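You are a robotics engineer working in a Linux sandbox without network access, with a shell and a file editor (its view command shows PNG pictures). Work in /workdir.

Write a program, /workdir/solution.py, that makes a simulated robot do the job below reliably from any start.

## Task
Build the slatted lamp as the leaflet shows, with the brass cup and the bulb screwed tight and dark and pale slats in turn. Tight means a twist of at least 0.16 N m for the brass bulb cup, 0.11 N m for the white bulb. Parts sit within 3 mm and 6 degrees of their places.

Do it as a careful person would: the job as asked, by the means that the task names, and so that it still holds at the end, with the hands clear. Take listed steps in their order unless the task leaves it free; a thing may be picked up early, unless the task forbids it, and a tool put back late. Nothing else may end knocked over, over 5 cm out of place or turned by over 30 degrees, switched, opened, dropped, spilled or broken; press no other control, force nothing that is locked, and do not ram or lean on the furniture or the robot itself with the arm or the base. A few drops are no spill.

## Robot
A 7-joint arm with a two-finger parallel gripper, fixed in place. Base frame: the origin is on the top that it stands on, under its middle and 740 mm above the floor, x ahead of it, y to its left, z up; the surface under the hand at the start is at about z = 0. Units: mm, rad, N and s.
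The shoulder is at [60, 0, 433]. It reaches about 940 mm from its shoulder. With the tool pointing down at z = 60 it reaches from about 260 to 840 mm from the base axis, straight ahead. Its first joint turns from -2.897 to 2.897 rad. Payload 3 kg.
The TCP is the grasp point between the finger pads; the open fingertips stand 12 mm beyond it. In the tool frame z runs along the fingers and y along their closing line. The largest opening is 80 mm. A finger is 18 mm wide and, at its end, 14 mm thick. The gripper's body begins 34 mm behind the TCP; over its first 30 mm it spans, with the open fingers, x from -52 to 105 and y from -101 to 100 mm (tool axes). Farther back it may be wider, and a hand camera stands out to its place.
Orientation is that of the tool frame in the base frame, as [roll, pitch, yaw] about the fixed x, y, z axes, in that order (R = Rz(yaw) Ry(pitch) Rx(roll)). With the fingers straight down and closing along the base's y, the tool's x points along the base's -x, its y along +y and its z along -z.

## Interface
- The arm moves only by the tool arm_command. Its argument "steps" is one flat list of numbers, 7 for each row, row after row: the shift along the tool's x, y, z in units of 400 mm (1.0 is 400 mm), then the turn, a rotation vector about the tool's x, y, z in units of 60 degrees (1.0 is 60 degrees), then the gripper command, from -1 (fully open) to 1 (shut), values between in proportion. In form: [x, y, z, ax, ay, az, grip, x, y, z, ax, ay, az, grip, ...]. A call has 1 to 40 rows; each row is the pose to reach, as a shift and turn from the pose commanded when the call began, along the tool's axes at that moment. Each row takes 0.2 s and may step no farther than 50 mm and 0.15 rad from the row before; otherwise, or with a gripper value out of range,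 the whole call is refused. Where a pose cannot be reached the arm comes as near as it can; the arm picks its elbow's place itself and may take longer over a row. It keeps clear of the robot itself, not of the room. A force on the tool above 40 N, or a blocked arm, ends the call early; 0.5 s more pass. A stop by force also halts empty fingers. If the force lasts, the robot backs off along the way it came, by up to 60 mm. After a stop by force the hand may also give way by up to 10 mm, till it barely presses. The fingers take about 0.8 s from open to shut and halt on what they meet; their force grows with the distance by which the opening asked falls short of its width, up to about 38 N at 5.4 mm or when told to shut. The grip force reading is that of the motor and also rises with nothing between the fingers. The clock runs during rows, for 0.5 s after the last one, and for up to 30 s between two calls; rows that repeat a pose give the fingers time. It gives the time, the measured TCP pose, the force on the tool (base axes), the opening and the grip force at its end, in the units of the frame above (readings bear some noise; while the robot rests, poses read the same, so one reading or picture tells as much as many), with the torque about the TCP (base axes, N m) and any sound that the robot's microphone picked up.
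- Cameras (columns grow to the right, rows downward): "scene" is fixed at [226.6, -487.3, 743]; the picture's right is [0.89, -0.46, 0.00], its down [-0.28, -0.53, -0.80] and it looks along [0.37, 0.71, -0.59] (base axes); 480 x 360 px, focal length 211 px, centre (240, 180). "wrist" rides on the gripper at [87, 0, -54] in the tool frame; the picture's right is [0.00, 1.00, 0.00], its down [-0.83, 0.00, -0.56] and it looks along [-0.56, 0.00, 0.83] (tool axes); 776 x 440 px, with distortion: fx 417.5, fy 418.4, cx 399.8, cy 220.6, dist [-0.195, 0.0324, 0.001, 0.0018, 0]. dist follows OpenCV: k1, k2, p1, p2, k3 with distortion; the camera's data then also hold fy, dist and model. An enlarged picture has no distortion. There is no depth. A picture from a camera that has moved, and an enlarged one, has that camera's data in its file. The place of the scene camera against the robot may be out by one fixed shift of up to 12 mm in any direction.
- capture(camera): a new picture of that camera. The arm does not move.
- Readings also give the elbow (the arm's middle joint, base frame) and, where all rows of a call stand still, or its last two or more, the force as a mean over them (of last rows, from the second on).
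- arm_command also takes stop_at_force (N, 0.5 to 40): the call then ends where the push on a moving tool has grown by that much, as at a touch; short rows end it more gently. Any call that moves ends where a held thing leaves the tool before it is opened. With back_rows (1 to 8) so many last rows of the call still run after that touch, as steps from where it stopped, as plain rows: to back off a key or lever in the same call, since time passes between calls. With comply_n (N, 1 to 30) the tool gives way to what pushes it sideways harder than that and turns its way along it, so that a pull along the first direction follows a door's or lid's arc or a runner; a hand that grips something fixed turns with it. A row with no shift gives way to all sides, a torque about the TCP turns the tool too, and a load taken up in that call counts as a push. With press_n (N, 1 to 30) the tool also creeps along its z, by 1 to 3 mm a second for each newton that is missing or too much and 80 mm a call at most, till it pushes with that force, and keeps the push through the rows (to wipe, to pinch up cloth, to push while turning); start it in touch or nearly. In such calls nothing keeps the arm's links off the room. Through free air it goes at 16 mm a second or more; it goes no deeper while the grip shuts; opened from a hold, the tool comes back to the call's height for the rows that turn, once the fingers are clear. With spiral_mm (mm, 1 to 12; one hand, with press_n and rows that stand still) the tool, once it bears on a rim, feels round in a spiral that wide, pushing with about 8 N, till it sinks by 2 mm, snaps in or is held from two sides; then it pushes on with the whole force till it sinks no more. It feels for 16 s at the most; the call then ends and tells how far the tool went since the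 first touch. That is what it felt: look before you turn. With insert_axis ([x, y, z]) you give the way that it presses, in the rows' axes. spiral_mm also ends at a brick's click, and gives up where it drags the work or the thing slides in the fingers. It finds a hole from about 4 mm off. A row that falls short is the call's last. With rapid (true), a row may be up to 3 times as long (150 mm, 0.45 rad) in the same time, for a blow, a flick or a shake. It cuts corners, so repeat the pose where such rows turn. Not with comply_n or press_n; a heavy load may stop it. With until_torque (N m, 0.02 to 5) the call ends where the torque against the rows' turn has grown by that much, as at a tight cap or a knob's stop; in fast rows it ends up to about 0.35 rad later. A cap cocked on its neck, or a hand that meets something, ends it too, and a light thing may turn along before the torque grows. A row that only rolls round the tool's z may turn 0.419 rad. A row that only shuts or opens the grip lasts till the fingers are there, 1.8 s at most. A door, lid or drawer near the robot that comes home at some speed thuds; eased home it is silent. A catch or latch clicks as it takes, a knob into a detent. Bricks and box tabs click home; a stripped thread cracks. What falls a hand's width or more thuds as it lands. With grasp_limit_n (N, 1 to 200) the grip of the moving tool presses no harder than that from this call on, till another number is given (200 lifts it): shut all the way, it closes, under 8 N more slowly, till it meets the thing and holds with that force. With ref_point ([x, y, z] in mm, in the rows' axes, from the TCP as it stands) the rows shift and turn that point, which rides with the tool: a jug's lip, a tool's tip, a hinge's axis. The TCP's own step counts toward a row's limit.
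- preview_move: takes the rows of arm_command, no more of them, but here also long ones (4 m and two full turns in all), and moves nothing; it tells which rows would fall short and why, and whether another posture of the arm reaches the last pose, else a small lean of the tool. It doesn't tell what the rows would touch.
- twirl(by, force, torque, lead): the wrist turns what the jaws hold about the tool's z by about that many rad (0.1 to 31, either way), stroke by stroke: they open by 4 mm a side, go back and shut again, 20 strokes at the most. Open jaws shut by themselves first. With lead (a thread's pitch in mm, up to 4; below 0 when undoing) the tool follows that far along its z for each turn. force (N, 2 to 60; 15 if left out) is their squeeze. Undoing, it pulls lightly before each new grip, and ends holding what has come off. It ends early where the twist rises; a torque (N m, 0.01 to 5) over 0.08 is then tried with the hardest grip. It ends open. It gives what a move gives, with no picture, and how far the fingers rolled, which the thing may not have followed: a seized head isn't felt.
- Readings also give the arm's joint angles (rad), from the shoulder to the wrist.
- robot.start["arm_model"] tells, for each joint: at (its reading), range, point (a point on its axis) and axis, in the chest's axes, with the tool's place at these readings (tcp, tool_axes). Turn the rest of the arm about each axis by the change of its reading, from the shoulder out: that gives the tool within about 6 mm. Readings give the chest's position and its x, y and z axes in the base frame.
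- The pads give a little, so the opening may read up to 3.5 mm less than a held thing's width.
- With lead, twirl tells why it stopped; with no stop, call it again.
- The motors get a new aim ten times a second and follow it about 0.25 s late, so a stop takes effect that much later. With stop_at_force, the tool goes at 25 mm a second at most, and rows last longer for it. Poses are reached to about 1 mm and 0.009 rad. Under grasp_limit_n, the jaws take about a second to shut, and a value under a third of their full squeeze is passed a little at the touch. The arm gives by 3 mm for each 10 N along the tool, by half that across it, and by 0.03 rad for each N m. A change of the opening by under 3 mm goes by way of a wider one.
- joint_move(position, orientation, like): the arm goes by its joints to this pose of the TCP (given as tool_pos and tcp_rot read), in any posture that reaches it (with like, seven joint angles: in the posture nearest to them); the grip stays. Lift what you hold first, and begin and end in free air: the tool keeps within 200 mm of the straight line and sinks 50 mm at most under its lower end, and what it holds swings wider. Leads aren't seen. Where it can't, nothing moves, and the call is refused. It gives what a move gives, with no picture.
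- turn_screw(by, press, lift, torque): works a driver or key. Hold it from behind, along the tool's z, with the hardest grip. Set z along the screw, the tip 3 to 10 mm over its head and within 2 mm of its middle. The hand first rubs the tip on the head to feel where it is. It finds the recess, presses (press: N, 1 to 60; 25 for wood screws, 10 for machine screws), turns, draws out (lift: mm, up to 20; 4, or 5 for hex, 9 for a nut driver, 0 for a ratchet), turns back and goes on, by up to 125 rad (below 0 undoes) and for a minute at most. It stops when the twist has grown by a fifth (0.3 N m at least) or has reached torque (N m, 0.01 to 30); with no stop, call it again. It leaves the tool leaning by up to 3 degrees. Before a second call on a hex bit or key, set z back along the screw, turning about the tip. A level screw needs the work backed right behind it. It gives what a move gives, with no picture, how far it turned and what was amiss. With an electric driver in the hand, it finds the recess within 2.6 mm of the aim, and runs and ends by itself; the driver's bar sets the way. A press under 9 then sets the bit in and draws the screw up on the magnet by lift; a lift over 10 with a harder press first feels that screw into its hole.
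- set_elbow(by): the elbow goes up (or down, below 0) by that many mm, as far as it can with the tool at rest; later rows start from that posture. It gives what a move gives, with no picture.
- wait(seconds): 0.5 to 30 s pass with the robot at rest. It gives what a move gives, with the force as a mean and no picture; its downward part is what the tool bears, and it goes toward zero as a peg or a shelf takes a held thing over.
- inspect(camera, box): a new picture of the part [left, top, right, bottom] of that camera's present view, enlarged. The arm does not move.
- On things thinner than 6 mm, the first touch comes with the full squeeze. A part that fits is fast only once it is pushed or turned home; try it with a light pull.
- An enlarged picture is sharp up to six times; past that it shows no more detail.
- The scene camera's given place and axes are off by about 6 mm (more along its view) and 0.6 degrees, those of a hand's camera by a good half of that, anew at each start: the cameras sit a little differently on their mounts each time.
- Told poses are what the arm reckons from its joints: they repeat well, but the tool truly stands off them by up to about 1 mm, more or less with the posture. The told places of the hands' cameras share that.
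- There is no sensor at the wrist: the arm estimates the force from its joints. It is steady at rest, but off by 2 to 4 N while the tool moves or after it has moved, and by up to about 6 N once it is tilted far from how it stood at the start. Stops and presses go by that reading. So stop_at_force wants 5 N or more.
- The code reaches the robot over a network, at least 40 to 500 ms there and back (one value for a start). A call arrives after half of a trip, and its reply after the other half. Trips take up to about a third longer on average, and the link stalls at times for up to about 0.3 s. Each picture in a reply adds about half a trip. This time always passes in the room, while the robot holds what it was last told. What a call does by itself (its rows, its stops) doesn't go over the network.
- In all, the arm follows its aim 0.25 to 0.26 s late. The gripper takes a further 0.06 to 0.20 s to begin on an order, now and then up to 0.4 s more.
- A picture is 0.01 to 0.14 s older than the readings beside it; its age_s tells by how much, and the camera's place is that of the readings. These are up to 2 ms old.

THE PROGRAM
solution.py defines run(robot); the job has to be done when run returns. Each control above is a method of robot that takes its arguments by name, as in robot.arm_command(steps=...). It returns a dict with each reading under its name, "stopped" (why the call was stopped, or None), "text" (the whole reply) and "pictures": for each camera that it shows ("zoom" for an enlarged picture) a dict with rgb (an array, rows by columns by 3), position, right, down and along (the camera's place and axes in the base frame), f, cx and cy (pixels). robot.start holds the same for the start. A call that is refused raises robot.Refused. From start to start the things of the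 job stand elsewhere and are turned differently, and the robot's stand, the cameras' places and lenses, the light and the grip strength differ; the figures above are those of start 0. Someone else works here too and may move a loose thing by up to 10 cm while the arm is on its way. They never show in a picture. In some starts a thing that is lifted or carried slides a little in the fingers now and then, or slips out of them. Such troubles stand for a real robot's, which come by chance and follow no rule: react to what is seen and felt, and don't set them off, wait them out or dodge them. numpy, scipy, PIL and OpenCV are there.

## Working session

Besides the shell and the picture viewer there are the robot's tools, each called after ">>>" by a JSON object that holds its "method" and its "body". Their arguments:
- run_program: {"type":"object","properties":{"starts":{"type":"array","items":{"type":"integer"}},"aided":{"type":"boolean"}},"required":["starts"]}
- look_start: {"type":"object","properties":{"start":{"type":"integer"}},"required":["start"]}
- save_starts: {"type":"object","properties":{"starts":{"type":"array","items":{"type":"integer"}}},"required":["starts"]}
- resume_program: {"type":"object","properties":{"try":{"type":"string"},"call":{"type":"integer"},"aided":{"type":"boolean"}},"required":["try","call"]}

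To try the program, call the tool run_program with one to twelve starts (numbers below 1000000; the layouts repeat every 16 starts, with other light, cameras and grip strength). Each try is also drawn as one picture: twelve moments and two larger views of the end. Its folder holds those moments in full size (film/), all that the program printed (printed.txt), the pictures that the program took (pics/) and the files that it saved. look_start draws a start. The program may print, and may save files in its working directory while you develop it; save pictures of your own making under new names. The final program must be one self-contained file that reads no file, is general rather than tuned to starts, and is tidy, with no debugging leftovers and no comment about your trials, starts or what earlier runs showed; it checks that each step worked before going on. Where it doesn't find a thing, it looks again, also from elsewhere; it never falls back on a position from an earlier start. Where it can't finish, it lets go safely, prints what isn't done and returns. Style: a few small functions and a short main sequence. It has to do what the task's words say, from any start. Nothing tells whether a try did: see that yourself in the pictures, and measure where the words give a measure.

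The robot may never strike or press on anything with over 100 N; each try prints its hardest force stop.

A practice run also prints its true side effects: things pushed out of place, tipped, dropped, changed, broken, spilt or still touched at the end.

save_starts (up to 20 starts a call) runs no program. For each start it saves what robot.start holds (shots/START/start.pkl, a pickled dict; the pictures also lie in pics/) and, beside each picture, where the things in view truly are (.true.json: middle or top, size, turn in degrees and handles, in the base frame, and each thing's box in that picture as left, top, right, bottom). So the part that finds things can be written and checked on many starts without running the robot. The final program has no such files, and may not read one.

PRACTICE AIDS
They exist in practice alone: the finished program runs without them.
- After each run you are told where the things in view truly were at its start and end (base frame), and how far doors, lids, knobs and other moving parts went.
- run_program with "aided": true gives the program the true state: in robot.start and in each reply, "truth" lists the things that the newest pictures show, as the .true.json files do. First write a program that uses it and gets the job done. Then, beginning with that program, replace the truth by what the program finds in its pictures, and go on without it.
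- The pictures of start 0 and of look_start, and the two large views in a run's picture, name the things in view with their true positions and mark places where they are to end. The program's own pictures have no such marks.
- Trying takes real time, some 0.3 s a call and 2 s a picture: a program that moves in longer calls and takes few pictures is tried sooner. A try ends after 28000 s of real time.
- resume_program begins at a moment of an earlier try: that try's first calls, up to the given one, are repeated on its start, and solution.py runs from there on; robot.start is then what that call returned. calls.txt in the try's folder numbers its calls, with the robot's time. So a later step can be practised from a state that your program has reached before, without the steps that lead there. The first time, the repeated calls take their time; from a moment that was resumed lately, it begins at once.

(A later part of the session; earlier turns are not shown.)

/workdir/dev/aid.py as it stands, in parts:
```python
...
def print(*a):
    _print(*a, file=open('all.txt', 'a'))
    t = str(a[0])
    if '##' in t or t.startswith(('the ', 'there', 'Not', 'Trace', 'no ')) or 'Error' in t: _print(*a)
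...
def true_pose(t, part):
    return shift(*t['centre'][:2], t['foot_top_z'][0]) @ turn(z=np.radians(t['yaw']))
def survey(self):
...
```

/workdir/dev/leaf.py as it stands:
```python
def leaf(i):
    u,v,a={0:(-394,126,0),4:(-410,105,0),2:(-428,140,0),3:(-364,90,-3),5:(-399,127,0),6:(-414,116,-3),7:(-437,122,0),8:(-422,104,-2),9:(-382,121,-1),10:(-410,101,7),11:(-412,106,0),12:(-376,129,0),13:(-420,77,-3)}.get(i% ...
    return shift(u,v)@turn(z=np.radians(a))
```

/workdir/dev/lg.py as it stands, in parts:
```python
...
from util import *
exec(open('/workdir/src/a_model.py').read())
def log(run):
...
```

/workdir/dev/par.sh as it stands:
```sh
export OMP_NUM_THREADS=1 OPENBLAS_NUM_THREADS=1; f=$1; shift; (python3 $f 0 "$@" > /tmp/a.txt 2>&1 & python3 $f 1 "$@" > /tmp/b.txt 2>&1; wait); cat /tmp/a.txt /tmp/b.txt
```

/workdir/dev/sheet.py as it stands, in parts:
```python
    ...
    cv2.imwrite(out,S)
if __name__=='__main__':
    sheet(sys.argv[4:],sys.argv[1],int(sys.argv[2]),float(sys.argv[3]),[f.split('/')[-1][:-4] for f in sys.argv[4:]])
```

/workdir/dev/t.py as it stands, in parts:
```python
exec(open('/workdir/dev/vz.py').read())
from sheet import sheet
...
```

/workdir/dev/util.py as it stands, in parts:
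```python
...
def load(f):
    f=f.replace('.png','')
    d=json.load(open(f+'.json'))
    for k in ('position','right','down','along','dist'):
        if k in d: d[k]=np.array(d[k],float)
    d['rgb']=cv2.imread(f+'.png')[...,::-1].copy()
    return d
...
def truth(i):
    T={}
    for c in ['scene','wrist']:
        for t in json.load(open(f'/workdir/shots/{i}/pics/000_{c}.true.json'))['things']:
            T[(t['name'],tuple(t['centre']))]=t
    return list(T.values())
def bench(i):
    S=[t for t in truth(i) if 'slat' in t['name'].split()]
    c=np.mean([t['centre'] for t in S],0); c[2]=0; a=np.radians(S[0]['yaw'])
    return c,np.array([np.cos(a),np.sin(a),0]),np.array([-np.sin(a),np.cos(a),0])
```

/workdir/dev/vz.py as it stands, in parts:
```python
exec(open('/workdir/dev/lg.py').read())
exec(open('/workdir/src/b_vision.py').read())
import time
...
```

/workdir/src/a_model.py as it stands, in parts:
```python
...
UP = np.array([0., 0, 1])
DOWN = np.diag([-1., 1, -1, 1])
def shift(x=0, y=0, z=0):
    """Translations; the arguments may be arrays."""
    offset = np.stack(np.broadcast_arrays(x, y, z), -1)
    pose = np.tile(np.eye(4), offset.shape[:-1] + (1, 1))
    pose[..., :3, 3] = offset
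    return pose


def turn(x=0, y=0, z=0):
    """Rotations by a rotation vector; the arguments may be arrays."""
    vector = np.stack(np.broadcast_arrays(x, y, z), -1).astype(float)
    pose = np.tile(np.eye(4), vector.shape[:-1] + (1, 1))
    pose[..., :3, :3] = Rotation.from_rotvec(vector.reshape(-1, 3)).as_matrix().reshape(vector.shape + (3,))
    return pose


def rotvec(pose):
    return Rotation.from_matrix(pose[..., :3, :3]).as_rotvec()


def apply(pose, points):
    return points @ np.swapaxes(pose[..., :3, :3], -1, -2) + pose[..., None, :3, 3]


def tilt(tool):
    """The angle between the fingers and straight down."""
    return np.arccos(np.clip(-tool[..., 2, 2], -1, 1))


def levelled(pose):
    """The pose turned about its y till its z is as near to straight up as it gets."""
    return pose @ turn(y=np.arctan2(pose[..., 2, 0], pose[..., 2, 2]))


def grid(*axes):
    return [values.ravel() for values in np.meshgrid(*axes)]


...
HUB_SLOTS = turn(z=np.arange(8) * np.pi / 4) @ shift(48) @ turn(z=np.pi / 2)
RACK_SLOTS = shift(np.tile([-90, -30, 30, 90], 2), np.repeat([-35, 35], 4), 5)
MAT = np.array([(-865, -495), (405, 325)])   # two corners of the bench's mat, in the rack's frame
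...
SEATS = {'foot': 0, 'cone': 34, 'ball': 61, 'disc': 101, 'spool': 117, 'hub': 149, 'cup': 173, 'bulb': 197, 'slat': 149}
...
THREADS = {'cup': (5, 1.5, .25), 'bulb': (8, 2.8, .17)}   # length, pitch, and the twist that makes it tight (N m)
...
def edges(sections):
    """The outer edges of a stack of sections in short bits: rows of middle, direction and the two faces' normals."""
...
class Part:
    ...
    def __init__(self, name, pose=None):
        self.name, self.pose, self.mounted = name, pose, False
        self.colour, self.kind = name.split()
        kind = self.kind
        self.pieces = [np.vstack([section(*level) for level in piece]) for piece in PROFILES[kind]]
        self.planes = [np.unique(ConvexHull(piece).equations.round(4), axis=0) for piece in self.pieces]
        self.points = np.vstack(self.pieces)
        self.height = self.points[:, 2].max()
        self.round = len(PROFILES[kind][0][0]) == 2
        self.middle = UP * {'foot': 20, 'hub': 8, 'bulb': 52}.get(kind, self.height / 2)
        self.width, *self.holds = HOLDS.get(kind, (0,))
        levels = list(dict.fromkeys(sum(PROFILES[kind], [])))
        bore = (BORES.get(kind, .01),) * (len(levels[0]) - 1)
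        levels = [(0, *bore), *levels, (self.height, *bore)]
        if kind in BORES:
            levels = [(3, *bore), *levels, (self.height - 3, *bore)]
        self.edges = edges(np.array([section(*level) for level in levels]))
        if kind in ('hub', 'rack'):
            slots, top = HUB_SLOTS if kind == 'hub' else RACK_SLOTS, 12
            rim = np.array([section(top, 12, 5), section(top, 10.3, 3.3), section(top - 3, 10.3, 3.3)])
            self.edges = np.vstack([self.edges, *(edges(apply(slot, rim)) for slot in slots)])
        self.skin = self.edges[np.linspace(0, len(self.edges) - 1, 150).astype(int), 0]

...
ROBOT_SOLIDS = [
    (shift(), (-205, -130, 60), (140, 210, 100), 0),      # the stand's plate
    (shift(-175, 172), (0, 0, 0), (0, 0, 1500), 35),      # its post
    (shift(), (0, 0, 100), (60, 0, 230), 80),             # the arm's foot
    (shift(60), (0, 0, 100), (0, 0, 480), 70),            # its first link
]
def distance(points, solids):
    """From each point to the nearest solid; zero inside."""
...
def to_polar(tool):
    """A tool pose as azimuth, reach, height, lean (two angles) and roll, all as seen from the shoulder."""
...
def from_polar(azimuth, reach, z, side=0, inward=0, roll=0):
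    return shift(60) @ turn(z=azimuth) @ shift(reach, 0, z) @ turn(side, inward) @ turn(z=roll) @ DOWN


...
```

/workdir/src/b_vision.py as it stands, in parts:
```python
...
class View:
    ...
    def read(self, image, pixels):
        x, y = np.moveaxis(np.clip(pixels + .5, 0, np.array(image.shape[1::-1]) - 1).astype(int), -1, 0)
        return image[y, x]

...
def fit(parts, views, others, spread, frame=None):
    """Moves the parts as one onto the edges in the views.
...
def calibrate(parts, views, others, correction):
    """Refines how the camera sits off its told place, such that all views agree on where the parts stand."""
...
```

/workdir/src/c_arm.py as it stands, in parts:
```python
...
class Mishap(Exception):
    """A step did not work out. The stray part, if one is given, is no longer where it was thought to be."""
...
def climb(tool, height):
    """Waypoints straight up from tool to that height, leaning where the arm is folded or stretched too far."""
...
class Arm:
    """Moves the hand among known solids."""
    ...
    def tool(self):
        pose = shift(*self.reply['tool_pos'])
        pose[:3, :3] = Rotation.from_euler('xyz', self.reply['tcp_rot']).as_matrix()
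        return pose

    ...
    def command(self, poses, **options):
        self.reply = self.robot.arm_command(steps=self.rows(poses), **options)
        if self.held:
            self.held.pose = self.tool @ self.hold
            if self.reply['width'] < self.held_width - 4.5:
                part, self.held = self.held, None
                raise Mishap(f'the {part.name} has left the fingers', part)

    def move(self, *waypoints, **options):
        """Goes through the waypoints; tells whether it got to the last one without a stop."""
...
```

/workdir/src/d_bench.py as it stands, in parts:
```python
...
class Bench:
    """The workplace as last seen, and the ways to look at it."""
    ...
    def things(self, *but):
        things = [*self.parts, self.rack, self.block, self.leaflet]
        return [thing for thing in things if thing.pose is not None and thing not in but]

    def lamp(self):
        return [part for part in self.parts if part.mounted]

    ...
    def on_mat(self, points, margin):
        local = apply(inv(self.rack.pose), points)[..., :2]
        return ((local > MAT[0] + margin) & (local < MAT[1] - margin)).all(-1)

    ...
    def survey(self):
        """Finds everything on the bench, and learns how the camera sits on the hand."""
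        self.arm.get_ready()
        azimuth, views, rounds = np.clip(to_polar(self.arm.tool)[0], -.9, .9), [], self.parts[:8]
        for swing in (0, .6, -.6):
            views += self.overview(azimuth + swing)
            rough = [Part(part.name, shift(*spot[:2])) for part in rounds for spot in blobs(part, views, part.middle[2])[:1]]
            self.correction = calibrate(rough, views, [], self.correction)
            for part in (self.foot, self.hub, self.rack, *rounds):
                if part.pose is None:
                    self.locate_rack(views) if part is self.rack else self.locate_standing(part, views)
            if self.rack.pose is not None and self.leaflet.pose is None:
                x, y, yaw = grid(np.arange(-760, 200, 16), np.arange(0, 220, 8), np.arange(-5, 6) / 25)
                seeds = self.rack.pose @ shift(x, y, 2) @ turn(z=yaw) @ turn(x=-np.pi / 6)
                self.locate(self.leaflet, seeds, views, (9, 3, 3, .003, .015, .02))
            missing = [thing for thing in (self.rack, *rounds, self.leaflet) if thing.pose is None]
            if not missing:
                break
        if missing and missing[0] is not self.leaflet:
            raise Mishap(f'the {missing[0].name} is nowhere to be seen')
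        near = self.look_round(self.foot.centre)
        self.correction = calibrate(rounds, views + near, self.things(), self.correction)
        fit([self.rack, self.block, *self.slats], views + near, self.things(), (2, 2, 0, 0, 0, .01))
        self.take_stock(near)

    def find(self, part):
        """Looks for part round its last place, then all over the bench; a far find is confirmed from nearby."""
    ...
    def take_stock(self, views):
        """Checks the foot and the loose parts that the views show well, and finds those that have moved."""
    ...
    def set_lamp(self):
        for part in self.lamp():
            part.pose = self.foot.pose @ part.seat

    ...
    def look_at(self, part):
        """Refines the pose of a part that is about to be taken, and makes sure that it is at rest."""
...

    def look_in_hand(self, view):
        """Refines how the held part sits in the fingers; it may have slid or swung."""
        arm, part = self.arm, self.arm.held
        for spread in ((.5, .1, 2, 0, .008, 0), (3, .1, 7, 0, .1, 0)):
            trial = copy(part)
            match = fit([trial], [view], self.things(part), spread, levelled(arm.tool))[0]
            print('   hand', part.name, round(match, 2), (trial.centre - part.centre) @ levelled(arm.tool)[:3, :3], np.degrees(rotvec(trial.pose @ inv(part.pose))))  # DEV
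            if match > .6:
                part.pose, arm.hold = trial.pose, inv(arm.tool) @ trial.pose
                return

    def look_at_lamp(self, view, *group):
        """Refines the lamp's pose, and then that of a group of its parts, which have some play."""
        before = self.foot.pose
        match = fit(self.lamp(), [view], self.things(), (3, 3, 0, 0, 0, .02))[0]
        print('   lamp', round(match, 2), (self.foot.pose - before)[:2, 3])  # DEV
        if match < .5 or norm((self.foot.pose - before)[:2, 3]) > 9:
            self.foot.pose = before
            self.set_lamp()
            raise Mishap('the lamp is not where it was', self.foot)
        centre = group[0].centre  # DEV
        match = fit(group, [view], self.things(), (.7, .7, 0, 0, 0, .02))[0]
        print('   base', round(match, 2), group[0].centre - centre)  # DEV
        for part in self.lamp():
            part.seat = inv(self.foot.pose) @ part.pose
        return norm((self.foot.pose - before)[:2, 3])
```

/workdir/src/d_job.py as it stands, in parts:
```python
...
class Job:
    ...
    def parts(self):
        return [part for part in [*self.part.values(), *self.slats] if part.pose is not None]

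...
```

```bash
cd /workdir && git init -q . 2>/dev/null; rm src/d_job.py; python3 - <<'E'
s=open('src/d_bench.py').read()
a=s.index("    def look_at_lamp(")
s=s[:a]+'''    def look_at_lamp(self, view, *group):
        """Refines the lamp's pose, then that of a group of its parts, which have play; tells how far it moved."""
        before, hub = self.foot.pose, self.hub
        if hub.mounted and not any(slat.mounted for slat in self.slats):
            trials = [copy(hub) for _ in range(5)]
            for trial, swing in zip(trials, (0, 1, -1, 2, -2)):
                trial.pose = hub.pose @ turn(z=swing * np.pi / 20)
            best = max(trials, key=lambda trial: fit([trial], [view], self.things(hub), (3, 3, 0, 0, 0, .05))[0])
            hub.pose = hub.pose @ turn(z=rotvec(inv(hub.pose) @ best.pose)[2])
        match = fit(self.lamp(), [view], self.things(), (3, 3, 0, 0, 0, .02))[0]
        moved = norm((self.foot.pose - before)[:2, 3])
        print('   lamp', round(match, 2), (self.foot.pose - before)[:2, 3])  # DEV
        if match < .5 or moved > 9:
            self.foot.pose = before
            self.set_lamp()
            raise Mishap('the lamp is not where it was', self.foot)
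        centre = group[0].centre  # DEV
        match = fit(group, [view], self.things(), (.7, .7, 0, 0, 0, .02))[0]  # DEV:fit(group, [view], self.things(), (.7, .7, 0, 0, 0, .02))
        print('   base', round(match, 2), group[0].centre - centre)  # DEV
        for part in self.lamp():
            part.seat = inv(self.foot.pose) @ part.pose
        return moved

    def height_on_lamp(self, part):
        """Looks at a part that was put on the lamp, and tells how far it stands above its seat."""
        view = self.view()
        part.mounted = False
        self.look_at_lamp(view, self.foot)
        part.pose = self.foot.pose @ part.seat
        match = fit([part], [view], self.things(), (.7, .7, 3, 0, 0, .02))[0]
        print('   seat', part.name, round(match, 2), (inv(part.seat) @ inv(self.foot.pose) @ part.pose)[:3, 3])  # DEV
        if match < .55:
            raise Mishap(f'the {part.name} is not on the lamp', part)
        height = part.pose[2, 3] - SEATS[part.kind]
        part.pose = shift(z=-height) @ part.pose
        part.mounted, part.seat = True, inv(self.foot.pose) @ part.pose
        return height
'''
open('src/d_bench.py','w').write(s)
s=open('src/a_model.py').read()
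s=s.replace("self.name, self.pose, self.mounted = name, pose, False","self.name, self.pose, self.mounted, self.done = name, pose, False, False")
open('src/a_model.py','w').write(s)
E
cat > src/e_job.py <<'E'


# ---------------------------------------------------------------- the job

LEANS = np.radians(np.arange(-64, 65, 8))
ROUND = turn(z=np.arange(24) * np.pi / 12)
HOVER = 45


def lean_costs(tools):
    """The cost of leaning each tool as it does; infinite if it leans too far, or sideways."""
    return np.where((tilt(tools) < 1.15) & (np.abs(tools[..., 2, 1]) < .1), 3 * tilt(tools), np.inf)


def grasps(part):
    """Tool poses that hold part, the poses to come from, the widths held and the costs."""
    sides = ROUND if part.round else ROUND[::6]
    slopes = np.abs((part.pose @ sides)[:, 2, 1])
    side, lean, hold = grid(np.flatnonzero(slopes < max(.1 if part.round else .3, slopes.min() + .01)), LEANS, part.holds)
    across = (side % 2 == 1) & (not part.round)
    frames = levelled(part.pose @ shift(z=hold) @ sides[side])
    outline = part.edges[:, 0]
    floors = {h: apply(part.pose, outline[np.abs(outline[:, 2] - h) < 12.5])[:, 2].min() + 2 for h in part.holds}
    rise = np.maximum([floors[h] for h in hold] + 12 * np.cos(lean) + 9 * np.abs(np.sin(lean)) - frames[:, 2, 3], 0)
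    tools = frames @ shift(z=rise) @ turn(y=lean) @ DOWN
    hovers = shift(z=HOVER) @ tools if part.kind in ('slat', 'foot') else tools @ shift(z=-HOVER)
    costs = 8 * np.abs(lean) + 3 * across + np.abs(hold - part.holds[0]) / 5
    return tools, hovers, np.where(across, 30, part.width), costs


class Job(Bench):
    """The steps of the work."""

    # ---- where a part can be held, and where it can go

    def reach_costs(self, tools, hovers, openings, touched, absent=()):
        """The cost of each short move from a hover to a tool pose, where the fingers may touch those parts."""
        spared = [solid for part in touched for solid in part.solids()]
        costs = np.zeros(len(tools))
        for opening in set(openings):
            some = openings == opening
            both = self.arm.costs(np.concatenate([tools[some], hovers[some]]), opening, self.solids(*touched, *absent), spared)
            costs[some] = both.reshape(2, -1).mean(0)
        return costs

    def place_costs(self, part, goals, rise, holds, widths):
        """For each hold (row) and goal (column), the cost of putting part there."""
        tools = goals @ inv(holds)[:, None]
        costs = lean_costs(tools)
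        some = np.isfinite(costs)
        core = [other for other in self.lamp() if other.round and part is not self.foot]
        costs[some] += self.reach_costs(tools[some], shift(z=rise) @ tools[some], (widths + 8)[some.nonzero()[0]],
                                        core, self.lamp() if part is self.foot else [part])
        return costs

    def options(self, part, goals, rise):
        """The grasps (cost, tool, hover, width) with which part can be put at one of the goals, best first."""
        tools, hovers, widths, costs = grasps(part)
        holds = inv(tools) @ part.pose
        costs = costs + lean_costs(goals @ inv(holds)[:, None]).min(1, initial=np.inf)
        some = np.isfinite(costs)
        costs[some] += self.reach_costs(tools[some], hovers[some], widths[some] + 10, [part])
        best = np.argsort(costs)[:min(16, np.isfinite(costs).sum())]
        costs = costs[best] + self.place_costs(part, goals, rise, holds[best], widths[best]).min(1, initial=np.inf)
        return [(cost, tools[i], hovers[i], widths[i]) for cost, i in sorted(zip(costs, best)) if np.isfinite(cost)]

    def base(self, part):
        """What part goes onto."""
        return {'slat': self.hub, 'bulb': self.cup}.get(part.kind, self.foot)

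    def seats(self, part):
        """The poses at which part is let go on the lamp, and how far above them it comes in."""
        base = self.base(part)
        if part.kind == 'slat':
            return self.vacant(base.pose @ HUB_SLOTS[int(part.colour == 'maple')::2]), 20
        height = max(SEATS[part.kind] + THREADS.get(part.kind, [0])[0], 160 - part.holds[0])
        return shift(*base.pose[:2, 3], height) @ ROUND, self.lamp_top() + 12 - height

    def lamp_top(self):
        return max(part.pose[2, 3] + part.height for part in self.lamp())

    def vacant(self, slots):
        """Both ways round for each slot that has no slat in it or lying over it."""
        solids = [solid for slat in self.slats if slat is not self.arm.held for solid in slat.solids()]
        slots = slots[distance(apply(slots, shift(*grid([-12, 0, 12], 0, [18, 40, 100]))[:, :3, 3]), solids).min(1) > 3]
        return np.concatenate([slots, slots @ turn(z=np.pi)])

    def clearings(self, part):
        """Free places on the mat, as poses; the roomy ones near to part come first."""
        spots = (self.rack.pose @ shift(*grid(np.arange(*MAT[:, 0], 20), np.arange(*MAT[:, 1], 20))))[:, :3, 3]
        solids = self.solids(*self.lamp()) if part is self.foot else self.solids(part)
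        room = np.minimum(distance(spots + 10 * UP, solids), distance(spots + 80 * UP, ROBOT_SOLIDS) - 80)
        costs = np.maximum(170 - room, 0) + norm(spots - part.centre, axis=1) / 4
        fine = (room > 90) & self.on_mat(spots, 100) & (np.abs(norm(spots - [60, 0, 0], axis=1) - 520) < 160)
        return shift(*spots[fine][np.argsort(costs[fine])].T)

    def resting_places(self, part):
        """Sets of poses to put part down at: upright ones that lead to the lamp, then lying ones."""
        clearings = self.clearings(part)[:40:8, None]
        places = clearings @ ROUND if part.round else self.vacant(self.rack.pose @ RACK_SLOTS).reshape(2, -1, 4, 4).swapaxes(0, 1)
        pose, costs = part.pose, np.full(len(places), np.inf)
        for index, place in enumerate(places):
            part.pose = place[0]
            costs[index] = min((option[0] for option in self.options(part, *self.seats(part))), default=np.inf)
        part.pose = pose
        yield places[costs < costs.min(initial=np.inf) + 5].reshape(-1, 4, 4)
        lying = turn(y=np.pi / 2) @ ROUND[::6] @ shift(*-part.middle)
        lying = shift(z=-apply(lying, part.points)[..., 2].min(1)) @ lying
        yield ((clearings[:2] @ ROUND[::2])[:, :, None] @ lying).reshape(-1, 4, 4)

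    def lamp_fits(self, site):
        """Whether the hand has room all round a lamp at site, and can get at every slat beside it."""
        around = np.concatenate([site @ shift(z=z) @ ROUND[::3] @ DOWN for z in (210, 260, 400)])
        fine = np.isfinite(self.arm.costs(around, 50, self.solids(*self.lamp()))).reshape(3, -1)
        if fine.sum(1).min() < 7 or not 335 < norm(site[:2, 3] - [60, 0]) < 720:
            return False
        solids = [(site, (0, 0, 0), (0, 0, 280), 62), *self.solids(*self.parts)]
        for slat in self.slats:
            tools, hovers, _, costs = grasps(slat)
            costs = self.arm.costs(np.concatenate([tools[costs < 6], hovers[costs < 6]]), 40, solids)
            if not np.isfinite(costs.reshape(2, -1).sum(0)).any():
                return False
        return True

    # ---- picking and placing

    def pick(self, part, goals, rise):
        """Takes part with a grasp that suits one of the goals; False if there is none."""
        arm = self.arm
        for _, tool, hover, width in self.options(part, goals, rise):
            arm.grip(width + 10)
            if arm.travel(hover, self.solids(), lowest=hover[2, 3] + 40, then=[tool, hover, *climb(hover, 240)]):
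                break
        else:
            return False
        hold = inv(tool) @ part.pose
        self.look_at(part)
        tool, hover = part.pose @ inv(hold), part.pose @ inv(hold) @ inv(tool) @ hover
        arm.move(hover)
        if not arm.move(tool, stop_at_force=10):
            arm.move(hover)
            raise Mishap(f'the fingers met something on the way to the {part.name}', part)
        if not -4 < arm.grip(0) - width < 2:
            print('   width', arm.reply['width'], width)  # DEV
            arm.grip(width + 10)
            arm.move(hover)
            raise Mishap(f'the fingers did not close on the {part.name}', part)
        error = inv(arm.tool) @ tool
        arm.hold = shift(error[0, 3], 0, error[2, 3]) @ turn(y=rotvec(error)[1]) @ hold
        arm.held, arm.held_width = part, arm.reply['width']
        arm.move(shift(z=8) @ arm.tool, hover)
        self.look_in_hand(self.view())
        return True

    def bring(self, goals, rise, lowest=0):
        """Carries the held part to a pose that far above the handiest goal; returns that goal's index."""
        arm = self.arm
        costs = self.place_costs(arm.held, goals, rise, arm.hold[None], np.array([arm.held_width]))[0]
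        tools = goals @ inv(arm.hold)
        for index in np.flatnonzero(np.isfinite(costs)):
            costs[index] += .4 * abs(to_polar(tools[index])[5] - to_polar(arm.tool)[5])
        solids = self.solids(*self.lamp()) if arm.held is self.foot else self.solids()
        for index in np.argsort(costs)[:min(6, np.isfinite(costs).sum())]:
            above = shift(z=rise) @ tools[index]
            if arm.travel(above, solids, lowest + tools[index, 2, 3] - goals[index, 2, 3], [tools[index]]):
                return index
        raise Mishap(f'there is no way to bring the {arm.held.name} to its place')

    def align(self, goal):
        """Moves the held part to goal, and trims the error that the first move leaves."""
        arm = self.arm
        for _ in range(3):
            arm.move(goal @ inv(arm.hold))
            if norm((arm.held.pose - goal)[:2, 3]) < .5:
                break

    def lower(self, goal):
        """Lowers the held part to goal, feeling for the hole if it lands on the rim."""
        arm = self.arm
        for attempt in range(3):
            arm.move(shift(z=goal[2, 3] - 1 - arm.held.pose[2, 3]) @ arm.tool, stop_at_force=10)
            print('   lower', attempt, round(arm.held.pose[2, 3] - goal[2, 3], 1), arm.reply['wrist_force'])  # DEV
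            if arm.held.pose[2, 3] > goal[2, 3] + 2:
                self.look_in_hand(self.view())
            if arm.held.pose[2, 3] < goal[2, 3] + 2:
                return
            if attempt == 1:
                arm.command(arm.tool[None], press_n=12, spiral_mm=4, insert_axis=(-arm.tool[2, :3]).tolist())
        arm.move(shift(z=25) @ arm.tool)
        raise Mishap(f'the {arm.held.name} does not go in')

    def release(self):
        self.arm.held = None
        self.arm.grip(self.arm.held_width + 9)

    def put_down(self, places):
        arm, part = self.arm, self.arm.held
        place = places[self.bring(places, 25)]
        self.look_in_hand(self.view())
        self.align(shift(z=18) @ place)
        self.lower(place)
        self.release()
        arm.move(shift(z=HOVER) @ arm.tool)
        part.pose = place
        self.set_lamp()

    # ---- the steps

    def make_room(self):
        """Moves the foot to a free place nearby if the lamp can't be built where it stands."""
        if not self.lamp_fits(self.foot.pose):
            site = next(filter(self.lamp_fits, self.clearings(self.foot)[:200:3]), None)
            if site is not None and self.pick(self.foot, site @ ROUND, 25):
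                self.put_down(site @ ROUND)

    def fetch(self, parts):
        """Takes the handiest of the parts so that it can go on the lamp, or else moves one to a better place."""
        best = [min((option[0] for option in self.options(part, *self.seats(part))), default=np.inf) for part in parts]
        if any(self.pick(parts[i], *self.seats(parts[i])) for i in np.argsort(best) if np.isfinite(best[i])):
            return
        for ways in zip(*map(self.resting_places, parts)):
            for part, places in zip(parts, ways):
                if self.pick(part, places, 25):
                    return self.put_down(places)
        raise Mishap(f'the {parts[0].name} is out of reach', parts[0])

    def insert(self):
        """Puts the held part on the lamp and lets go."""
        arm, part, top = self.arm, self.arm.held, self.lamp_top() + 12
        goals, rise = self.seats(part)
        index = self.bring(goals, max(rise, top - goals[0, 2, 3]), top)
        for look in range(5):
            view = self.view()
            moved = self.look_at_lamp(view, self.base(part), *(slat for slat in self.slats if slat.mounted))
            self.look_in_hand(view)
            goal = self.seats(part)[0][index]
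            self.align(shift(z=rise - 4) @ goal)
            if look and moved < 1:
                break
        try:
            self.lower(goal)
        except Mishap:
            if arm.held:   # what slips out right over its seat may well fall home, and is looked at there
                raise
        self.release()
        part.pose = shift(z=SEATS[part.kind] - goal[2, 3]) @ goal
        part.mounted, part.seat = True, inv(self.foot.pose) @ part.pose
        arm.move(shift(z=HOVER) @ arm.tool)

    def screw(self, part, length, pitch, torque):
        """Turns part home with the tool upright on its axis."""
        arm, height = self.arm, min(max(self.height_on_lamp(part), 0), length)
        grip = from_polar(*to_polar(part.pose @ DOWN)[:2], SEATS[part.kind] + height + part.holds[0], roll=.6)
        arm.grip(part.width + 10)
        arm.move(shift(z=HOVER) @ grip)
        if not arm.move(grip, stop_at_force=10):
            raise Mishap(f'the fingers met something on the way to the {part.name}')
        for _ in range(3):
            arm.reply = self.robot.twirl(by=25, force=20, torque=torque, lead=pitch)
            arm.opening = arm.reply['width']
            print('   twirl', arm.reply['stopped'], arm.reply.get('fingers rolled'), arm.reply.get('heard'), arm.reply['tool_pos'])  # DEV
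            if 'twist' in (arm.reply['stopped'] or ''):
                arm.move(shift(z=HOVER) @ arm.tool)
                return
        raise Mishap(f'the {part.name} does not come tight')

    def secure(self, part):
        """Screws part tight if it has a thread, and makes sure that it sits in its place."""
        if part.kind in THREADS:
            self.screw(part, *THREADS[part.kind])
        if self.height_on_lamp(part) > 3:
            raise Mishap(f'the {part.name} stands too high')
        part.done = True

    def step(self):
        """Does the next thing that the lamp needs."""
        todo = [part for part in self.parts if not part.done]
        fresh = [part for part in todo if part.mounted]
        if self.arm.held is self.foot:
            self.put_down(self.clearings(self.foot)[0] @ ROUND)
        elif self.arm.held:
            self.insert()
        elif fresh:
            self.secure(fresh[0])
        else:
            if not self.hub.mounted:
                self.make_room()
            self.fetch([part for part in todo if part.name == todo[0].name])

    def recover(self, mishap):
        """Lifts the hand clear and finds what has gone astray."""
        arm = self.arm
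        print(f'{mishap}; trying again')
        arm.move(*climb(arm.tool, max(arm.tool[2, 3], min(arm.tool[2, 3] + 60, 330))))
        if mishap.stray:
            self.take_stock(self.find(mishap.stray))

    def build(self):
        """Works through the leaflet's steps; gives up after a dozen moves in a row that complete no step."""
        self.foot.done, idle, mishap = True, 0, None
        while not all(part.done for part in self.parts) and idle < 12:
            count = sum(part.done for part in self.parts)
            try:
                if mishap:
                    self.recover(mishap)
                    mishap = None
                self.step()
            except Mishap as trouble:
                mishap = trouble if mishap is None or mishap.stray is None else mishap
            idle = 0 if sum(part.done for part in self.parts) > count else idle + 1

    def leave(self):
        """Sets down what is still in the hand, and takes the hand away."""
        arm = self.arm
        if arm.held:
            try:
                self.put_down(self.clearings(arm.held)[0] @ ROUND)
            except (Mishap, IndexError):
                arm.held = None
                arm.move(shift(z=-arm.tool[2, 3]) @ arm.tool, stop_at_force=6)
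                self.release()
        arm.move(*climb(arm.tool, 380))


def run(robot):
    job = Job(robot)
    try:
        job.survey()
        job.build()
    except (Mishap, robot.Refused) as trouble:
        print(trouble)
    job.leave()
    missing = [part.name for part in job.parts[1:] if not part.done]
    print('Not in place: ' + ', '.join(missing) if missing else 'The lamp is built.')
E
cat > dev/fake.py <<'E'
# offline kinematic stand-in for the robot, for testing the planner
import sys,time,pickle,re,numpy as np
sys.path.insert(0,'/workdir/dev')
from util import truth,bench
src=''.join(open(f'/workdir/src/{f}').read() for f in ('a_model.py','b_vision.py','c_arm.py','d_bench.py','e_job.py'))
src=re.sub(r'.*# DEV\n','',src)
exec(compile(src,'sol','exec'))
class Fake:
    class Refused(Exception): pass
    def __init__(s,i):
        s.start=pickle.load(open(f'/workdir/shots/{i}/start.pkl','rb')); s.r=dict(s.start); s.r['elbow']=[0,0,2000]; s.start['elbow']=[0,0,2000]; s.t=0; s.w=80
        s.T=shift(*s.start['tool_pos']); s.T[:3,:3]=Rotation.from_euler('xyz',s.start['tcp_rot']).as_matrix(); s.i=i; s.log=[]
    def arm_command(s,steps,**k):
        R=np.array(steps).reshape(-1,7); r=R[-1]; s.T=s.T@shift(*r[:3]*400)@turn(*r[3:6]*np.pi/3); s.t+=.2*len(R)+.7
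        w=(1-r[6])*40
        s.r=dict(s.r,tool_pos=s.T[:3,3].tolist(),tcp_rot=Rotation.from_matrix(s.T[:3,:3]).as_euler('xyz').tolist(),width=w if w>1 else s.w,text='',stopped=None)
        return s.r
    def preview_move(s,steps): return {'text':''}
    def twirl(s,**k): return dict(s.r,stopped='twist')
exec(open('/workdir/dev/leaf.py').read())
def survey(self):
    i=self.robot.i; c,u,v=bench(i); self.rack.pose=R=shift(*c)@turn(z=np.arctan2(u[1],u[0])); self.block.pose=R@shift(-420,45)
    self.leaflet.pose=R@leaf(i)@shift(-220,0,2)@turn(x=-np.pi/6)
    for t in truth(i):
        w=t['name'].split(); P=shift(*t['centre'][:2],t['foot_top_z'][0])@turn(z=np.radians(t['yaw']))
        [p for p in self.parts if p.kind==w[-1] and p.pose is None and (p.round or p.name==t['name'])][0].pose=P
    self.arm.move(*climb(self.arm.tool,420))
Job.survey=survey
for n in ('look_at','look_in_hand','view','take_stock'): setattr(Job,n,lambda *a:None)
Job.look_at_lamp=Job.height_on_lamp=lambda *a:0
Job.find=lambda *a:[]
pk=Job.pick
def pick(self,part,goals,rise):
    tr=self.arm.travel
    def travel(goal,solids,lowest=0,then=()):
        self.robot.w=self.arm.opening-10
        return tr(goal,solids,lowest,then)
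    self.arm.travel=travel; r0=np.hypot(part.pose[0,3]-60,part.pose[1,3])
    try: ok=pk(self,part,goals,rise)
    finally: del self.arm.travel
    t=np.degrees(tilt(self.arm.tool))
    self.robot.log.append(f"{part.name[:1] if part.kind=='slat' else part.kind[:2]}"+(f"[r{r0:.0f} t{t:.0f} w{self.robot.w:.0f}]" if ok and (t>1 or (part.kind=='slat' and self.robot.w>20)) else '')+('' if ok else '!'))
    return ok
Job.pick=pick
pd=Job.put_down
def put_down(self,places):
    p=self.arm.held; a=p.pose[:2,3].copy(); pd(self,places); self.robot.log.append(f'->{norm(a-p.pose[:2,3]):.0f}'+('L' if p.pose[2,2]<.5 else ''))
Job.put_down=put_down
if __name__=='__main__':
  for i in (list(map(int,sys.argv[2:])) or range(16))[int(sys.argv[1])::2]:
    f=Fake(i); t=time.time(); print=lambda *a:f.log.append('<'+str(a[0])[:40]+'>'); run(f); del print; print(i,round(time.time()-t),round(f.t),' '.join(f.log),flush=True)
E
bash dev/par.sh dev/fake.py
```

```text
0 71 302 co[r820 t24 w56] ba di sp hu[r824 t24 w32] cu[r443 t8 w30] bu w w w[r402 t0 w30] w[r249 t16 w8] m m m m <The lamp is built.>
2 70 282 co ba di[r519 t8 w50] sp hu cu bu w w w w[r264 t8 w8] m m m m[r286 t8 w8] <The lamp is built.>
4 78 299 co ba[r232 t8 w49] di sp hu cu bu w w w w[r638 t8 w8] m m m[r679 t8 w8] m[r827 t16 w8] <The lamp is built.>
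6 73 304 co ba di sp hu[r782 t8 w32] cu bu w w w w[r249 t16 w8] m m m m <The lamp is built.>
8 75 319 fo[r305 t8 w10] ->162 co ba di sp hu[r792 t8 w32] cu[r800 t8 w30] bu w w w w[r238 t16 w8] m m m m[r273 t8 w8] <The lamp is built.>
10 61 311 co ba di sp hu[r824 t24 w32] cu bu w w w[r257 t8 w8] w[r166 t40 w30] m m[r229 t16 w8] m[r247 t16 w8] m[r202 t32 w8] <The lamp is built.>
12 63 323 fo ->235 co ba di sp hu[r193 t24 w32] cu bu w w w[r817 t8 w8] w[r849 t24 w8] m m m m[r873 t40 w8] <The lamp is built.>
14 55 291 co[r450 t8 w56] ba di sp hu cu bu w w w w[r264 t8 w8] m m m m <The lamp is built.>
1 67 298 co ba di[r613 t8 w50] sp[r810 t16 w40] hu[r790 t8 w32] cu bu w w w w[r195 t24 w8] m m m[r251 t8 w8] m[r239 t16 w8] <The lamp is built.>
3 77 325 co ba di[r222 t16 w50] sp hu cu bu w w w[r271 t8 w8] w[r213 t32 w30] m m m[r218 t16 w8] m[r238 t16 w8] <The lamp is built.>
5 69 287 co[r550 t8 w56] ba di sp hu[r843 t32 w32] cu[r465 t8 w30] bu[r590 t8 w44] w w w w m m m m <The lamp is built.>
7 64 285 co[r507 t8 w56] ba di sp hu cu bu w w w w m m m m <The lamp is built.>
9 69 313 co ba di sp[r118 t48 w40] hu cu bu w w w w m m m m[r609 t48 w8] <The lamp is built.>
11 81 301 co ba di sp hu cu[r803 t8 w30] bu w w w w m m m m <The lamp is built.>
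13 62 291 co ba di sp hu cu bu w w w w[r256 t8 w8] m m m[r267 t8 w8] m[r382 t16 w8] <The lamp is built.>
15 56 293 co[r580 t8 w56] ba di[r831 t24 w50] sp[r639 t8 w40] hu[r809 t16 w32] cu bu w w w[r357 t8 w8] w[r264 t8 w8] m m m m <The lamp is built.>
```

```bash
cd /workdir && cat > dev/dbg.py <<'E'


# ======== development log
import pickle, traceback
np.set_printoptions(precision=1, suppress=True, linewidth=200)
LOG, JOB = [], []
_print = print
def print(*a):
    t = str(a[0]); clock = JOB[0].arm.reply['clock'] if JOB else 0
    _print(f'{clock:6.1f} #{len(LOG)}', *a, file=open('all.txt', 'a'))
    if not t.startswith('   '): _print(f'{clock:.0f}', *a)
_init = Bench.__init__
def init(self, robot):
    _init(self, robot); JOB.append(self); cap = robot.capture
    class Proxy:
        def __getattr__(s, k): return getattr(robot, k)
        def capture(s, **k):
            r = cap(**k); arm = self.arm
            LOG.append(dict(clock=arm.reply['clock'], tool=arm.tool, held=arm.held and self.parts.index(arm.held), hold=arm.hold, width=arm.reply['width'], truth=r.get('truth'), corr=self.correction,
                            by=[f.name for f in traceback.extract_stack()[-6:-2]], things=[(p.name, p.mounted, p.pose) for p in [*self.parts, self.rack, self.block, self.leaflet]]))
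            if len(LOG) % 10 == 0: pickle.dump(LOG, open('log.pkl', 'wb'))
            return r
    self.robot = Proxy()
Bench.__init__ = init
_command = Arm.command
def command(self, poses, **o):
    try: _command(self, poses, **o)
    finally:
        r = self.reply
        if r['stopped'] or r.get('heard') or 'out of reach' in r['text']:
            print(('   ' if o or not r['stopped'] else '') + 'stop', str(r['stopped'])[:70], r.get('heard'), 'out of reach' in r['text'], r['tool_pos'], 'tilt', round(np.degrees(tilt(self.tool))), r['wrist_force'], r['joint angles'] if not o else '')
Arm.command = command
_pick = Job.pick
def pick(self, part, goals, rise):
    ok = _pick(self, part, goals, rise)
    print('   pick', part.name, ok, 'reach', round(to_polar(self.arm.tool)[1]), 'tilt', round(np.degrees(tilt(self.arm.tool))), 'w', self.arm.reply['width']); return ok
Job.pick = pick
_survey = Bench.survey
def survey(self):
    _survey(self); print('   calib', calibrate.last[0][:3], np.degrees(calibrate.last[0][3:]) * 100, calibrate.last[1:])
Bench.survey = survey
_run = run
def run(robot):
    try: _run(robot)
    except Exception: print(traceback.format_exc()[-700:])
    pickle.dump(LOG, open('log.pkl', 'wb'))
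E
cat > dev/build.sh <<'E'
cd /workdir; F="src/a_model.py src/b_vision.py src/c_arm.py src/d_bench.py src/e_job.py"
if [ "$1" = final ]; then cat $F | sed -E 's/^( *).*# DEV:(.*)$/\1\2/; /# DEV$/d' > solution.py; else cat $F dev/dbg.py "$@" > solution.py; fi
python3 -m py_compile solution.py && wc -l solution.py; rm -rf __pycache__
E
bash dev/build.sh; printf 'runs\nshots\n*.png\n*.pkl\nsrc_old\npics\nstart0\n' > .gitignore; git add -A >/dev/null 2>&1; git -c user.name=a -c user.email=a@b commit -qm "vision pipeline"
```

```text
1343 solution.pybash: git: command not found
```

>>> {"method": "run_program", "body": {"starts": [200,201,204,206], "aided": true}}

```text
start 200: the program ran to its end; ended at 804 s after 430 calls; force stops 0; side effects: none; picture: runs/030_start200/film.png
truly, at the start (base frame, mm): weighted lamp foot middle [353.0, -85.0, 94.0], turned 34.0 degrees; walnut cone middle [674.0, 43.0, 14.0], turned 164.0 degrees; maple ball middle [545.0, -238.0, 20.0], turned -108.0 degrees; red disc middle [711.0, -176.0, 8.0], turned 34.0 degrees; cherry spool middle [763.0, -285.0, 16.0], turned -39.0 degrees; slotted hub middle [852.0, -23.0, 12.0], turned -80.0 degrees; walnut slat middle [360.0, -205.0, 62.0], turned 180.0 degrees; maple slat middle [240.0, -205.0, 62.0], turned 180.0 degrees; walnut slat middle [300.0, -275.0, 62.0], turned 180.0 degrees; maple slat middle [300.0, -205.0, 62.0], turned 180.0 degrees; walnut slat middle [180.0, -205.0, 62.0], turned 180.0 degrees; maple slat middle [360.0, -275.0, 62.0], turned 180.0 degrees; walnut slat middle [240.0, -275.0, 62.0], turned 180.0 degrees; maple slat middle [180.0, -275.0, 62.0], turned 180.0 degrees; brass bulb cup middle [835.0, -200.0, 24.0], turned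 133.0 degrees; white bulb middle [531.0, -120.0, 40.0], turned 101.0 degrees
truly, at the end (base frame, mm): weighted lamp foot middle [412.0, 60.0, 94.0], turned -22.0 degrees; walnut cone middle [412.0, 60.0, 47.0], turned 97.0 degrees; maple ball middle [412.0, 60.0, 81.0], turned -160.0 degrees; slotted hub middle [412.0, 61.0, 161.0], turned -156.0 degrees; walnut slat middle [393.0, 105.0, 207.0], turned -156.0 degrees; maple slat middle [368.0, 78.0, 207.0], turned -111.0 degrees; walnut slat middle [431.0, 17.0, 207.0], turned -156.0 degrees; maple slat middle [430.0, 105.0, 207.0], turned 159.0 degrees; walnut slat middle [368.0, 42.0, 207.0], turned 113.0 degrees; maple slat middle [457.0, 43.0, 207.0], turned -111.0 degrees; walnut slat middle [456.0, 80.0, 207.0], turned -66.0 degrees; maple slat middle [395.0, 16.0, 207.0], turned 158.0 degrees; brass bulb cup middle [412.0, 60.0, 196.0], turned 80.0 degrees; white bulb middle [412.0, 60.0, 237.0], turned 132.0 degrees
263 the brass cup is not where it was; trying again
804 The lamp is built.

start 201: the program ran to its end; ended at 129 s after 50 calls; force stops 0; side effects: none; picture: runs/030_start201/film.png
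truly, at the start (base frame, mm): weighted lamp foot middle [492.0, 471.0, 94.0], turned 176.0 degrees; walnut cone middle [388.0, 65.0, 14.0], turned -121.0 degrees; maple ball middle [119.0, 287.0, 20.0], turned -67.0 degrees; red disc middle [497.0, 124.0, 8.0], turned 175.0 degrees; cherry spool middle [158.0, 66.0, 16.0], turned 3.0 degrees; slotted hub middle [-7.0, 283.0, 12.0], turned 108.0 degrees; walnut slat middle [540.0, 305.0, 62.0], turned 0.0 degrees; maple slat middle [660.0, 305.0, 62.0], turned 0.0 degrees; walnut slat middle [600.0, 375.0, 62.0], turned 0.0 degrees; maple slat middle [600.0, 305.0, 62.0], turned 0.0 degrees; walnut slat middle [720.0, 305.0, 62.0], turned 0.0 degrees; maple slat middle [540.0, 375.0, 62.0], turned 0.0 degrees; walnut slat middle [660.0, 375.0, 62.0], turned 0.0 degrees; maple slat middle [720.0, 375.0, 62.0], turned 0.0 degrees; brass bulb cup middle [346.0, 191.0, 24.0], turned 23.0 degrees; white bulb middle [376.0, 318.0, 40.0], turned 29.0 degrees
truly, at the end (base frame, mm): weighted lamp foot middle [492.0, 471.0, 94.0], turned 176.0 degrees; walnut cone middle [388.0, 65.0, 14.0], turned -121.0 degrees; maple ball middle [119.0, 287.0, 20.0], turned -67.0 degrees; red disc middle [497.0, 124.0, 8.0], turned 175.0 degrees; cherry spool middle [158.0, 66.0, 16.0], turned 3.0 degrees; slotted hub middle [-7.0, 283.0, 12.0], turned 108.0 degrees; walnut slat middle [540.0, 305.0, 62.0], turned 0.0 degrees; maple slat middle [660.0, 305.0, 62.0], turned 0.0 degrees; walnut slat middle [600.0, 375.0, 62.0], turned 0.0 degrees; maple slat middle [600.0, 305.0, 62.0], turned 0.0 degrees; walnut slat middle [720.0, 305.0, 62.0], turned 0.0 degrees; maple slat middle [540.0, 375.0, 62.0], turned 0.0 degrees; walnut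 slat middle [660.0, 375.0, 62.0], turned 0.0 degrees; maple slat middle [720.0, 375.0, 62.0], turned 0.0 degrees; brass bulb cup middle [346.0, 191.0, 24.0], turned 23.0 degrees; white bulb middle [376.0, 318.0, 40.0], turned 29.0 degrees
solution.py:794: RuntimeWarning: invalid value encountered in arccos
  print('   locate', part.name, round(score, 3), pose is not None and (pose[:3, 3], np.degrees(np.arccos(pose[2, 2]))))  # DEV
113 the birch hub is nowhere to be seen
129 Not in place: walnut cone, maple ball, red disc, cherry spool, birch hub, brass cup, white bulb, walnut slat, walnut slat, walnut slat, walnut slat, maple slat, maple slat, maple slat, maple slat

start 204: the program ran to its end; ended at 791 s after 460 calls; force stops 0; side effects: none; picture: runs/030_start204/film.png
truly, at the start (base frame, mm): weighted lamp foot middle [571.0, 189.0, 94.0], turned 0.0 degrees; walnut cone middle [367.0, 141.0, 14.0], turned -125.0 degrees; maple ball middle [439.0, 255.0, 20.0], turned -156.0 degrees; red disc middle [526.0, 334.0, 8.0], turned -1.0 degrees; cherry spool middle [301.0, 338.0, 16.0], turned 97.0 degrees; slotted hub middle [234.0, 84.0, 12.0], turned -64.0 degrees; walnut slat middle [690.0, 255.0, 62.0], turned 0.0 degrees; maple slat middle [810.0, 255.0, 62.0], turned 0.0 degrees; walnut slat middle [750.0, 325.0, 62.0], turned 0.0 degrees; maple slat middle [750.0, 255.0, 62.0], turned 0.0 degrees; walnut slat middle [870.0, 255.0, 62.0], turned 0.0 degrees; maple slat middle [690.0, 325.0, 62.0], turned 0.0 degrees; walnut slat middle [810.0, 325.0, 62.0], turned 0.0 degrees; maple slat middle [870.0, 325.0, 62.0], turned 0.0 degrees; brass bulb cup middle [632.0, 65.0, 24.0], turned 83.0 degrees; white bulb middle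 [426.0, 359.0, 40.0], turned -109.0 degrees
truly, at the end (base frame, mm): weighted lamp foot middle [558.0, 194.0, 94.0], turned -3.0 degrees; walnut cone middle [367.0, 141.0, 14.0], turned -125.0 degrees; maple ball middle [439.0, 255.0, 20.0], turned -156.0 degrees; red disc middle [526.0, 334.0, 8.0], turned -1.0 degrees; cherry spool middle [301.0, 338.0, 16.0], turned 97.0 degrees; slotted hub middle [234.0, 84.0, 12.0], turned -64.0 degrees; walnut slat middle [690.0, 255.0, 62.0], turned 0.0 degrees; maple slat middle [810.0, 255.0, 62.0], turned 0.0 degrees; walnut slat middle [750.0, 325.0, 62.0], turned 0.0 degrees; maple slat middle [750.0, 255.0, 62.0], turned 0.0 degrees; walnut slat middle [870.0, 255.0, 62.0], turned 0.0 degrees; maple slat middle [690.0, 325.0, 62.0], turned 0.0 degrees; walnut slat middle [810.0, 325.0, 62.0], turned 0.0 degrees; maple slat middle [870.0, 325.0, 62.0], turned 0.0 degrees; brass bulb cup middle [632.0, 65.0, 24.0], turned 83.0 degrees; white bulb middle [426.0, 359.0, 40.0], turned -109.0 degrees
 commanded pose is  None False [569.4, 192.2, 217.7] tilt 0 [0.7, 0.1, -0.9] [-0.133, 0.377, 0.476, 2.236, -0.302, 0.588, -0.155]
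242 the oak foot has left the fingers; trying again
307 stop stopped in row 1: the held thing left the tool; the commanded pose is  None False [569.8, 195.0, 219.6] tilt 0 [-1.3, 0.3, 0.4] [-2.402, -0.356, 2.779, 2.234, 0.225, 0.586, -0.354]
307 the oak foot has left the fingers; trying again
371 stop stopped in row 1: the held thing left the tool; the commanded pose is  None False [569.1, 196.3, 219.5] tilt 0 [0.8, 0.6, -0.3] [-2.032, -0.45, 2.416, 2.213, 0.497, 0.649, -0.714]
371 the oak foot has left the fingers; trying again
430 stop stopped in row 1: the held thing left the tool; the commanded pose is  None False [568.1, 196.9, 218.1] tilt 0 [0.5, 0.6, -1.6] [-2.047, -0.443, 2.435, 2.22, 0.489, 0.634, -0.705]
430 the oak foot has left the fingers; trying again
487 stop stopped in row 1: the held thing left the tool; the commanded pose is  None False [566.6, 197.9, 217.5] tilt 0 [1.1, 1.2, -0.8] [-2.032, -0.447, 2.424, 2.224, 0.501, 0.634, -0.698]
487 the oak foot has left the fingers; trying again
548 stop stopped in row 1: the held thing left the tool; the commanded pose is  None False [565.3, 198.2, 218.0] tilt 0 [2.0, 0.1, -0.2] [-2.016, -0.449, 2.41, 2.227, 0.511, 0.634, -0.717]
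548 the oak foot has left the fingers; trying again
610 stop stopped in row 1: the held thing left the tool; the commanded pose is  None False [564.8, 198.4, 218.1] tilt 0 [1.5, 1.5, -1.0] [-2.04, -0.436, 2.433, 2.231, 0.489, 0.63, -0.721]
610 the oak foot has left the fingers; trying again
672 stop stopped in row 1: the held thing left the tool; the commanded pose is  None False [562.0, 195.2, 217.7] tilt 0 [0.3, 0.3, -0.4] [-2.037, -0.429, 2.429, 2.243, 0.483, 0.621, -0.696]
672 the oak foot has left the fingers; trying again
733 stop stopped in row 1: the held thing left the tool; the commanded pose is  None False [560.0, 195.7, 217.7] tilt 0 [0.2, 0.7, -0.9] [-2.044, -0.422, 2.44, 2.25, 0.471, 0.62, -0.71]
733 the oak foot has left the fingers; trying again
790 stop stopped in row 1: the held thing left the tool; the commanded pose is  None False [559.1, 196.3, 219.3] tilt 0 [-0.4, -0.1, 0.6] [-1.993, -0.431, 2.393, 2.253, 0.504, 0.623, -0.698]
790 Not in place: walnut cone, maple ball, red disc, cherry spool, birch hub, brass cup, white bulb, walnut slat, walnut slat, walnut slat, walnut slat, maple slat, maple slat, maple slat, maple slat

start 206: the program ran to its end; ended at 1296 s after 613 calls; force stops 0; side effects: none; picture: runs/030_start206/film.png
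truly, at the start (base frame, mm): weighted lamp foot middle [437.0, -128.0, 94.0], turned 89.0 degrees; walnut cone middle [379.0, -318.0, 14.0], turned 162.0 degrees; maple ball middle [696.0, -308.0, 20.0], turned 172.0 degrees; red disc middle [502.0, -373.0, 8.0], turned -13.0 degrees; cherry spool middle [626.0, -145.0, 16.0], turned 179.0 degrees; slotted hub middle [812.0, -155.0, 12.0], turned 106.0 degrees; walnut slat middle [310.0, -255.0, 62.0], turned 180.0 degrees; maple slat middle [190.0, -255.0, 62.0], turned 180.0 degrees; walnut slat middle [250.0, -325.0, 62.0], turned 180.0 degrees; maple slat middle [250.0, -255.0, 62.0], turned 180.0 degrees; walnut slat middle [130.0, -255.0, 62.0], turned 180.0 degrees; maple slat middle [310.0, -325.0, 62.0], turned 180.0 degrees; walnut slat middle [190.0, -325.0, 62.0], turned 180.0 degrees; maple slat middle [130.0, -325.0, 62.0], turned 180.0 degrees; brass bulb cup middle [246.0, -170.0, 24.0], turned -88.0 degrees; white bulb middle [346.0, -399.0, 40.0], turned 103.0 degrees
truly, at the end (base frame, mm): weighted lamp foot middle [437.0, -126.0, 94.0], turned -3.0 degrees; walnut cone middle [437.0, -126.0, 47.0], turned 31.0 degrees; maple ball middle [437.0, -127.0, 81.0], turned 94.0 degrees; red disc middle [437.0, -126.0, 109.0], turned -101.0 degrees; slotted hub middle [437.0, -127.0, 161.0], turned -2.0 degrees; walnut slat middle [439.0, -79.0, 207.0], turned 178.0 degrees; maple slat middle [472.0, -94.0, 207.0], turned 133.0 degrees; walnut slat middle [435.0, -174.0, 207.0], turned 177.0 degrees; maple slat middle [402.0, -159.0, 207.0], turned 133.0 degrees; walnut slat middle [390.0, -124.0, 207.0], turned -92.0 degrees; maple slat middle [404.0, -91.0, 207.0], turned -137.0 degrees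; walnut slat middle [485.0, -129.0, 207.0], turned -92.0 degrees; maple slat middle [470.0, -162.0, 207.0], turned -138.0 degrees; brass bulb cup middle [437.0, -126.0, 196.0], turned -177.0 degrees; white bulb middle [437.0, -126.0, 237.0], turned 158.0 degrees
solution.py:794: RuntimeWarning: invalid value encountered in arccos
  print('   locate', part.name, round(score, 3), pose is not None and (pose[:3, 3], np.degrees(np.arccos(pose[2, 2]))))  # DEV
159 the red disc is not where it was; trying again
657 the walnut slat does not go in; trying again
689 the walnut slat does not go in; trying again
904 the maple slat does not go in; trying again
938 the maple slat does not go in; trying again
971 the maple slat does not go in; trying again
1003 the maple slat does not go in; trying again
1026 the maple slat does not go in; trying again
1047 the maple slat does not go in; trying again
1066 the maple slat does not go in; trying again
1152 the maple slat does not go in; trying again
1296 The lamp is built.
```

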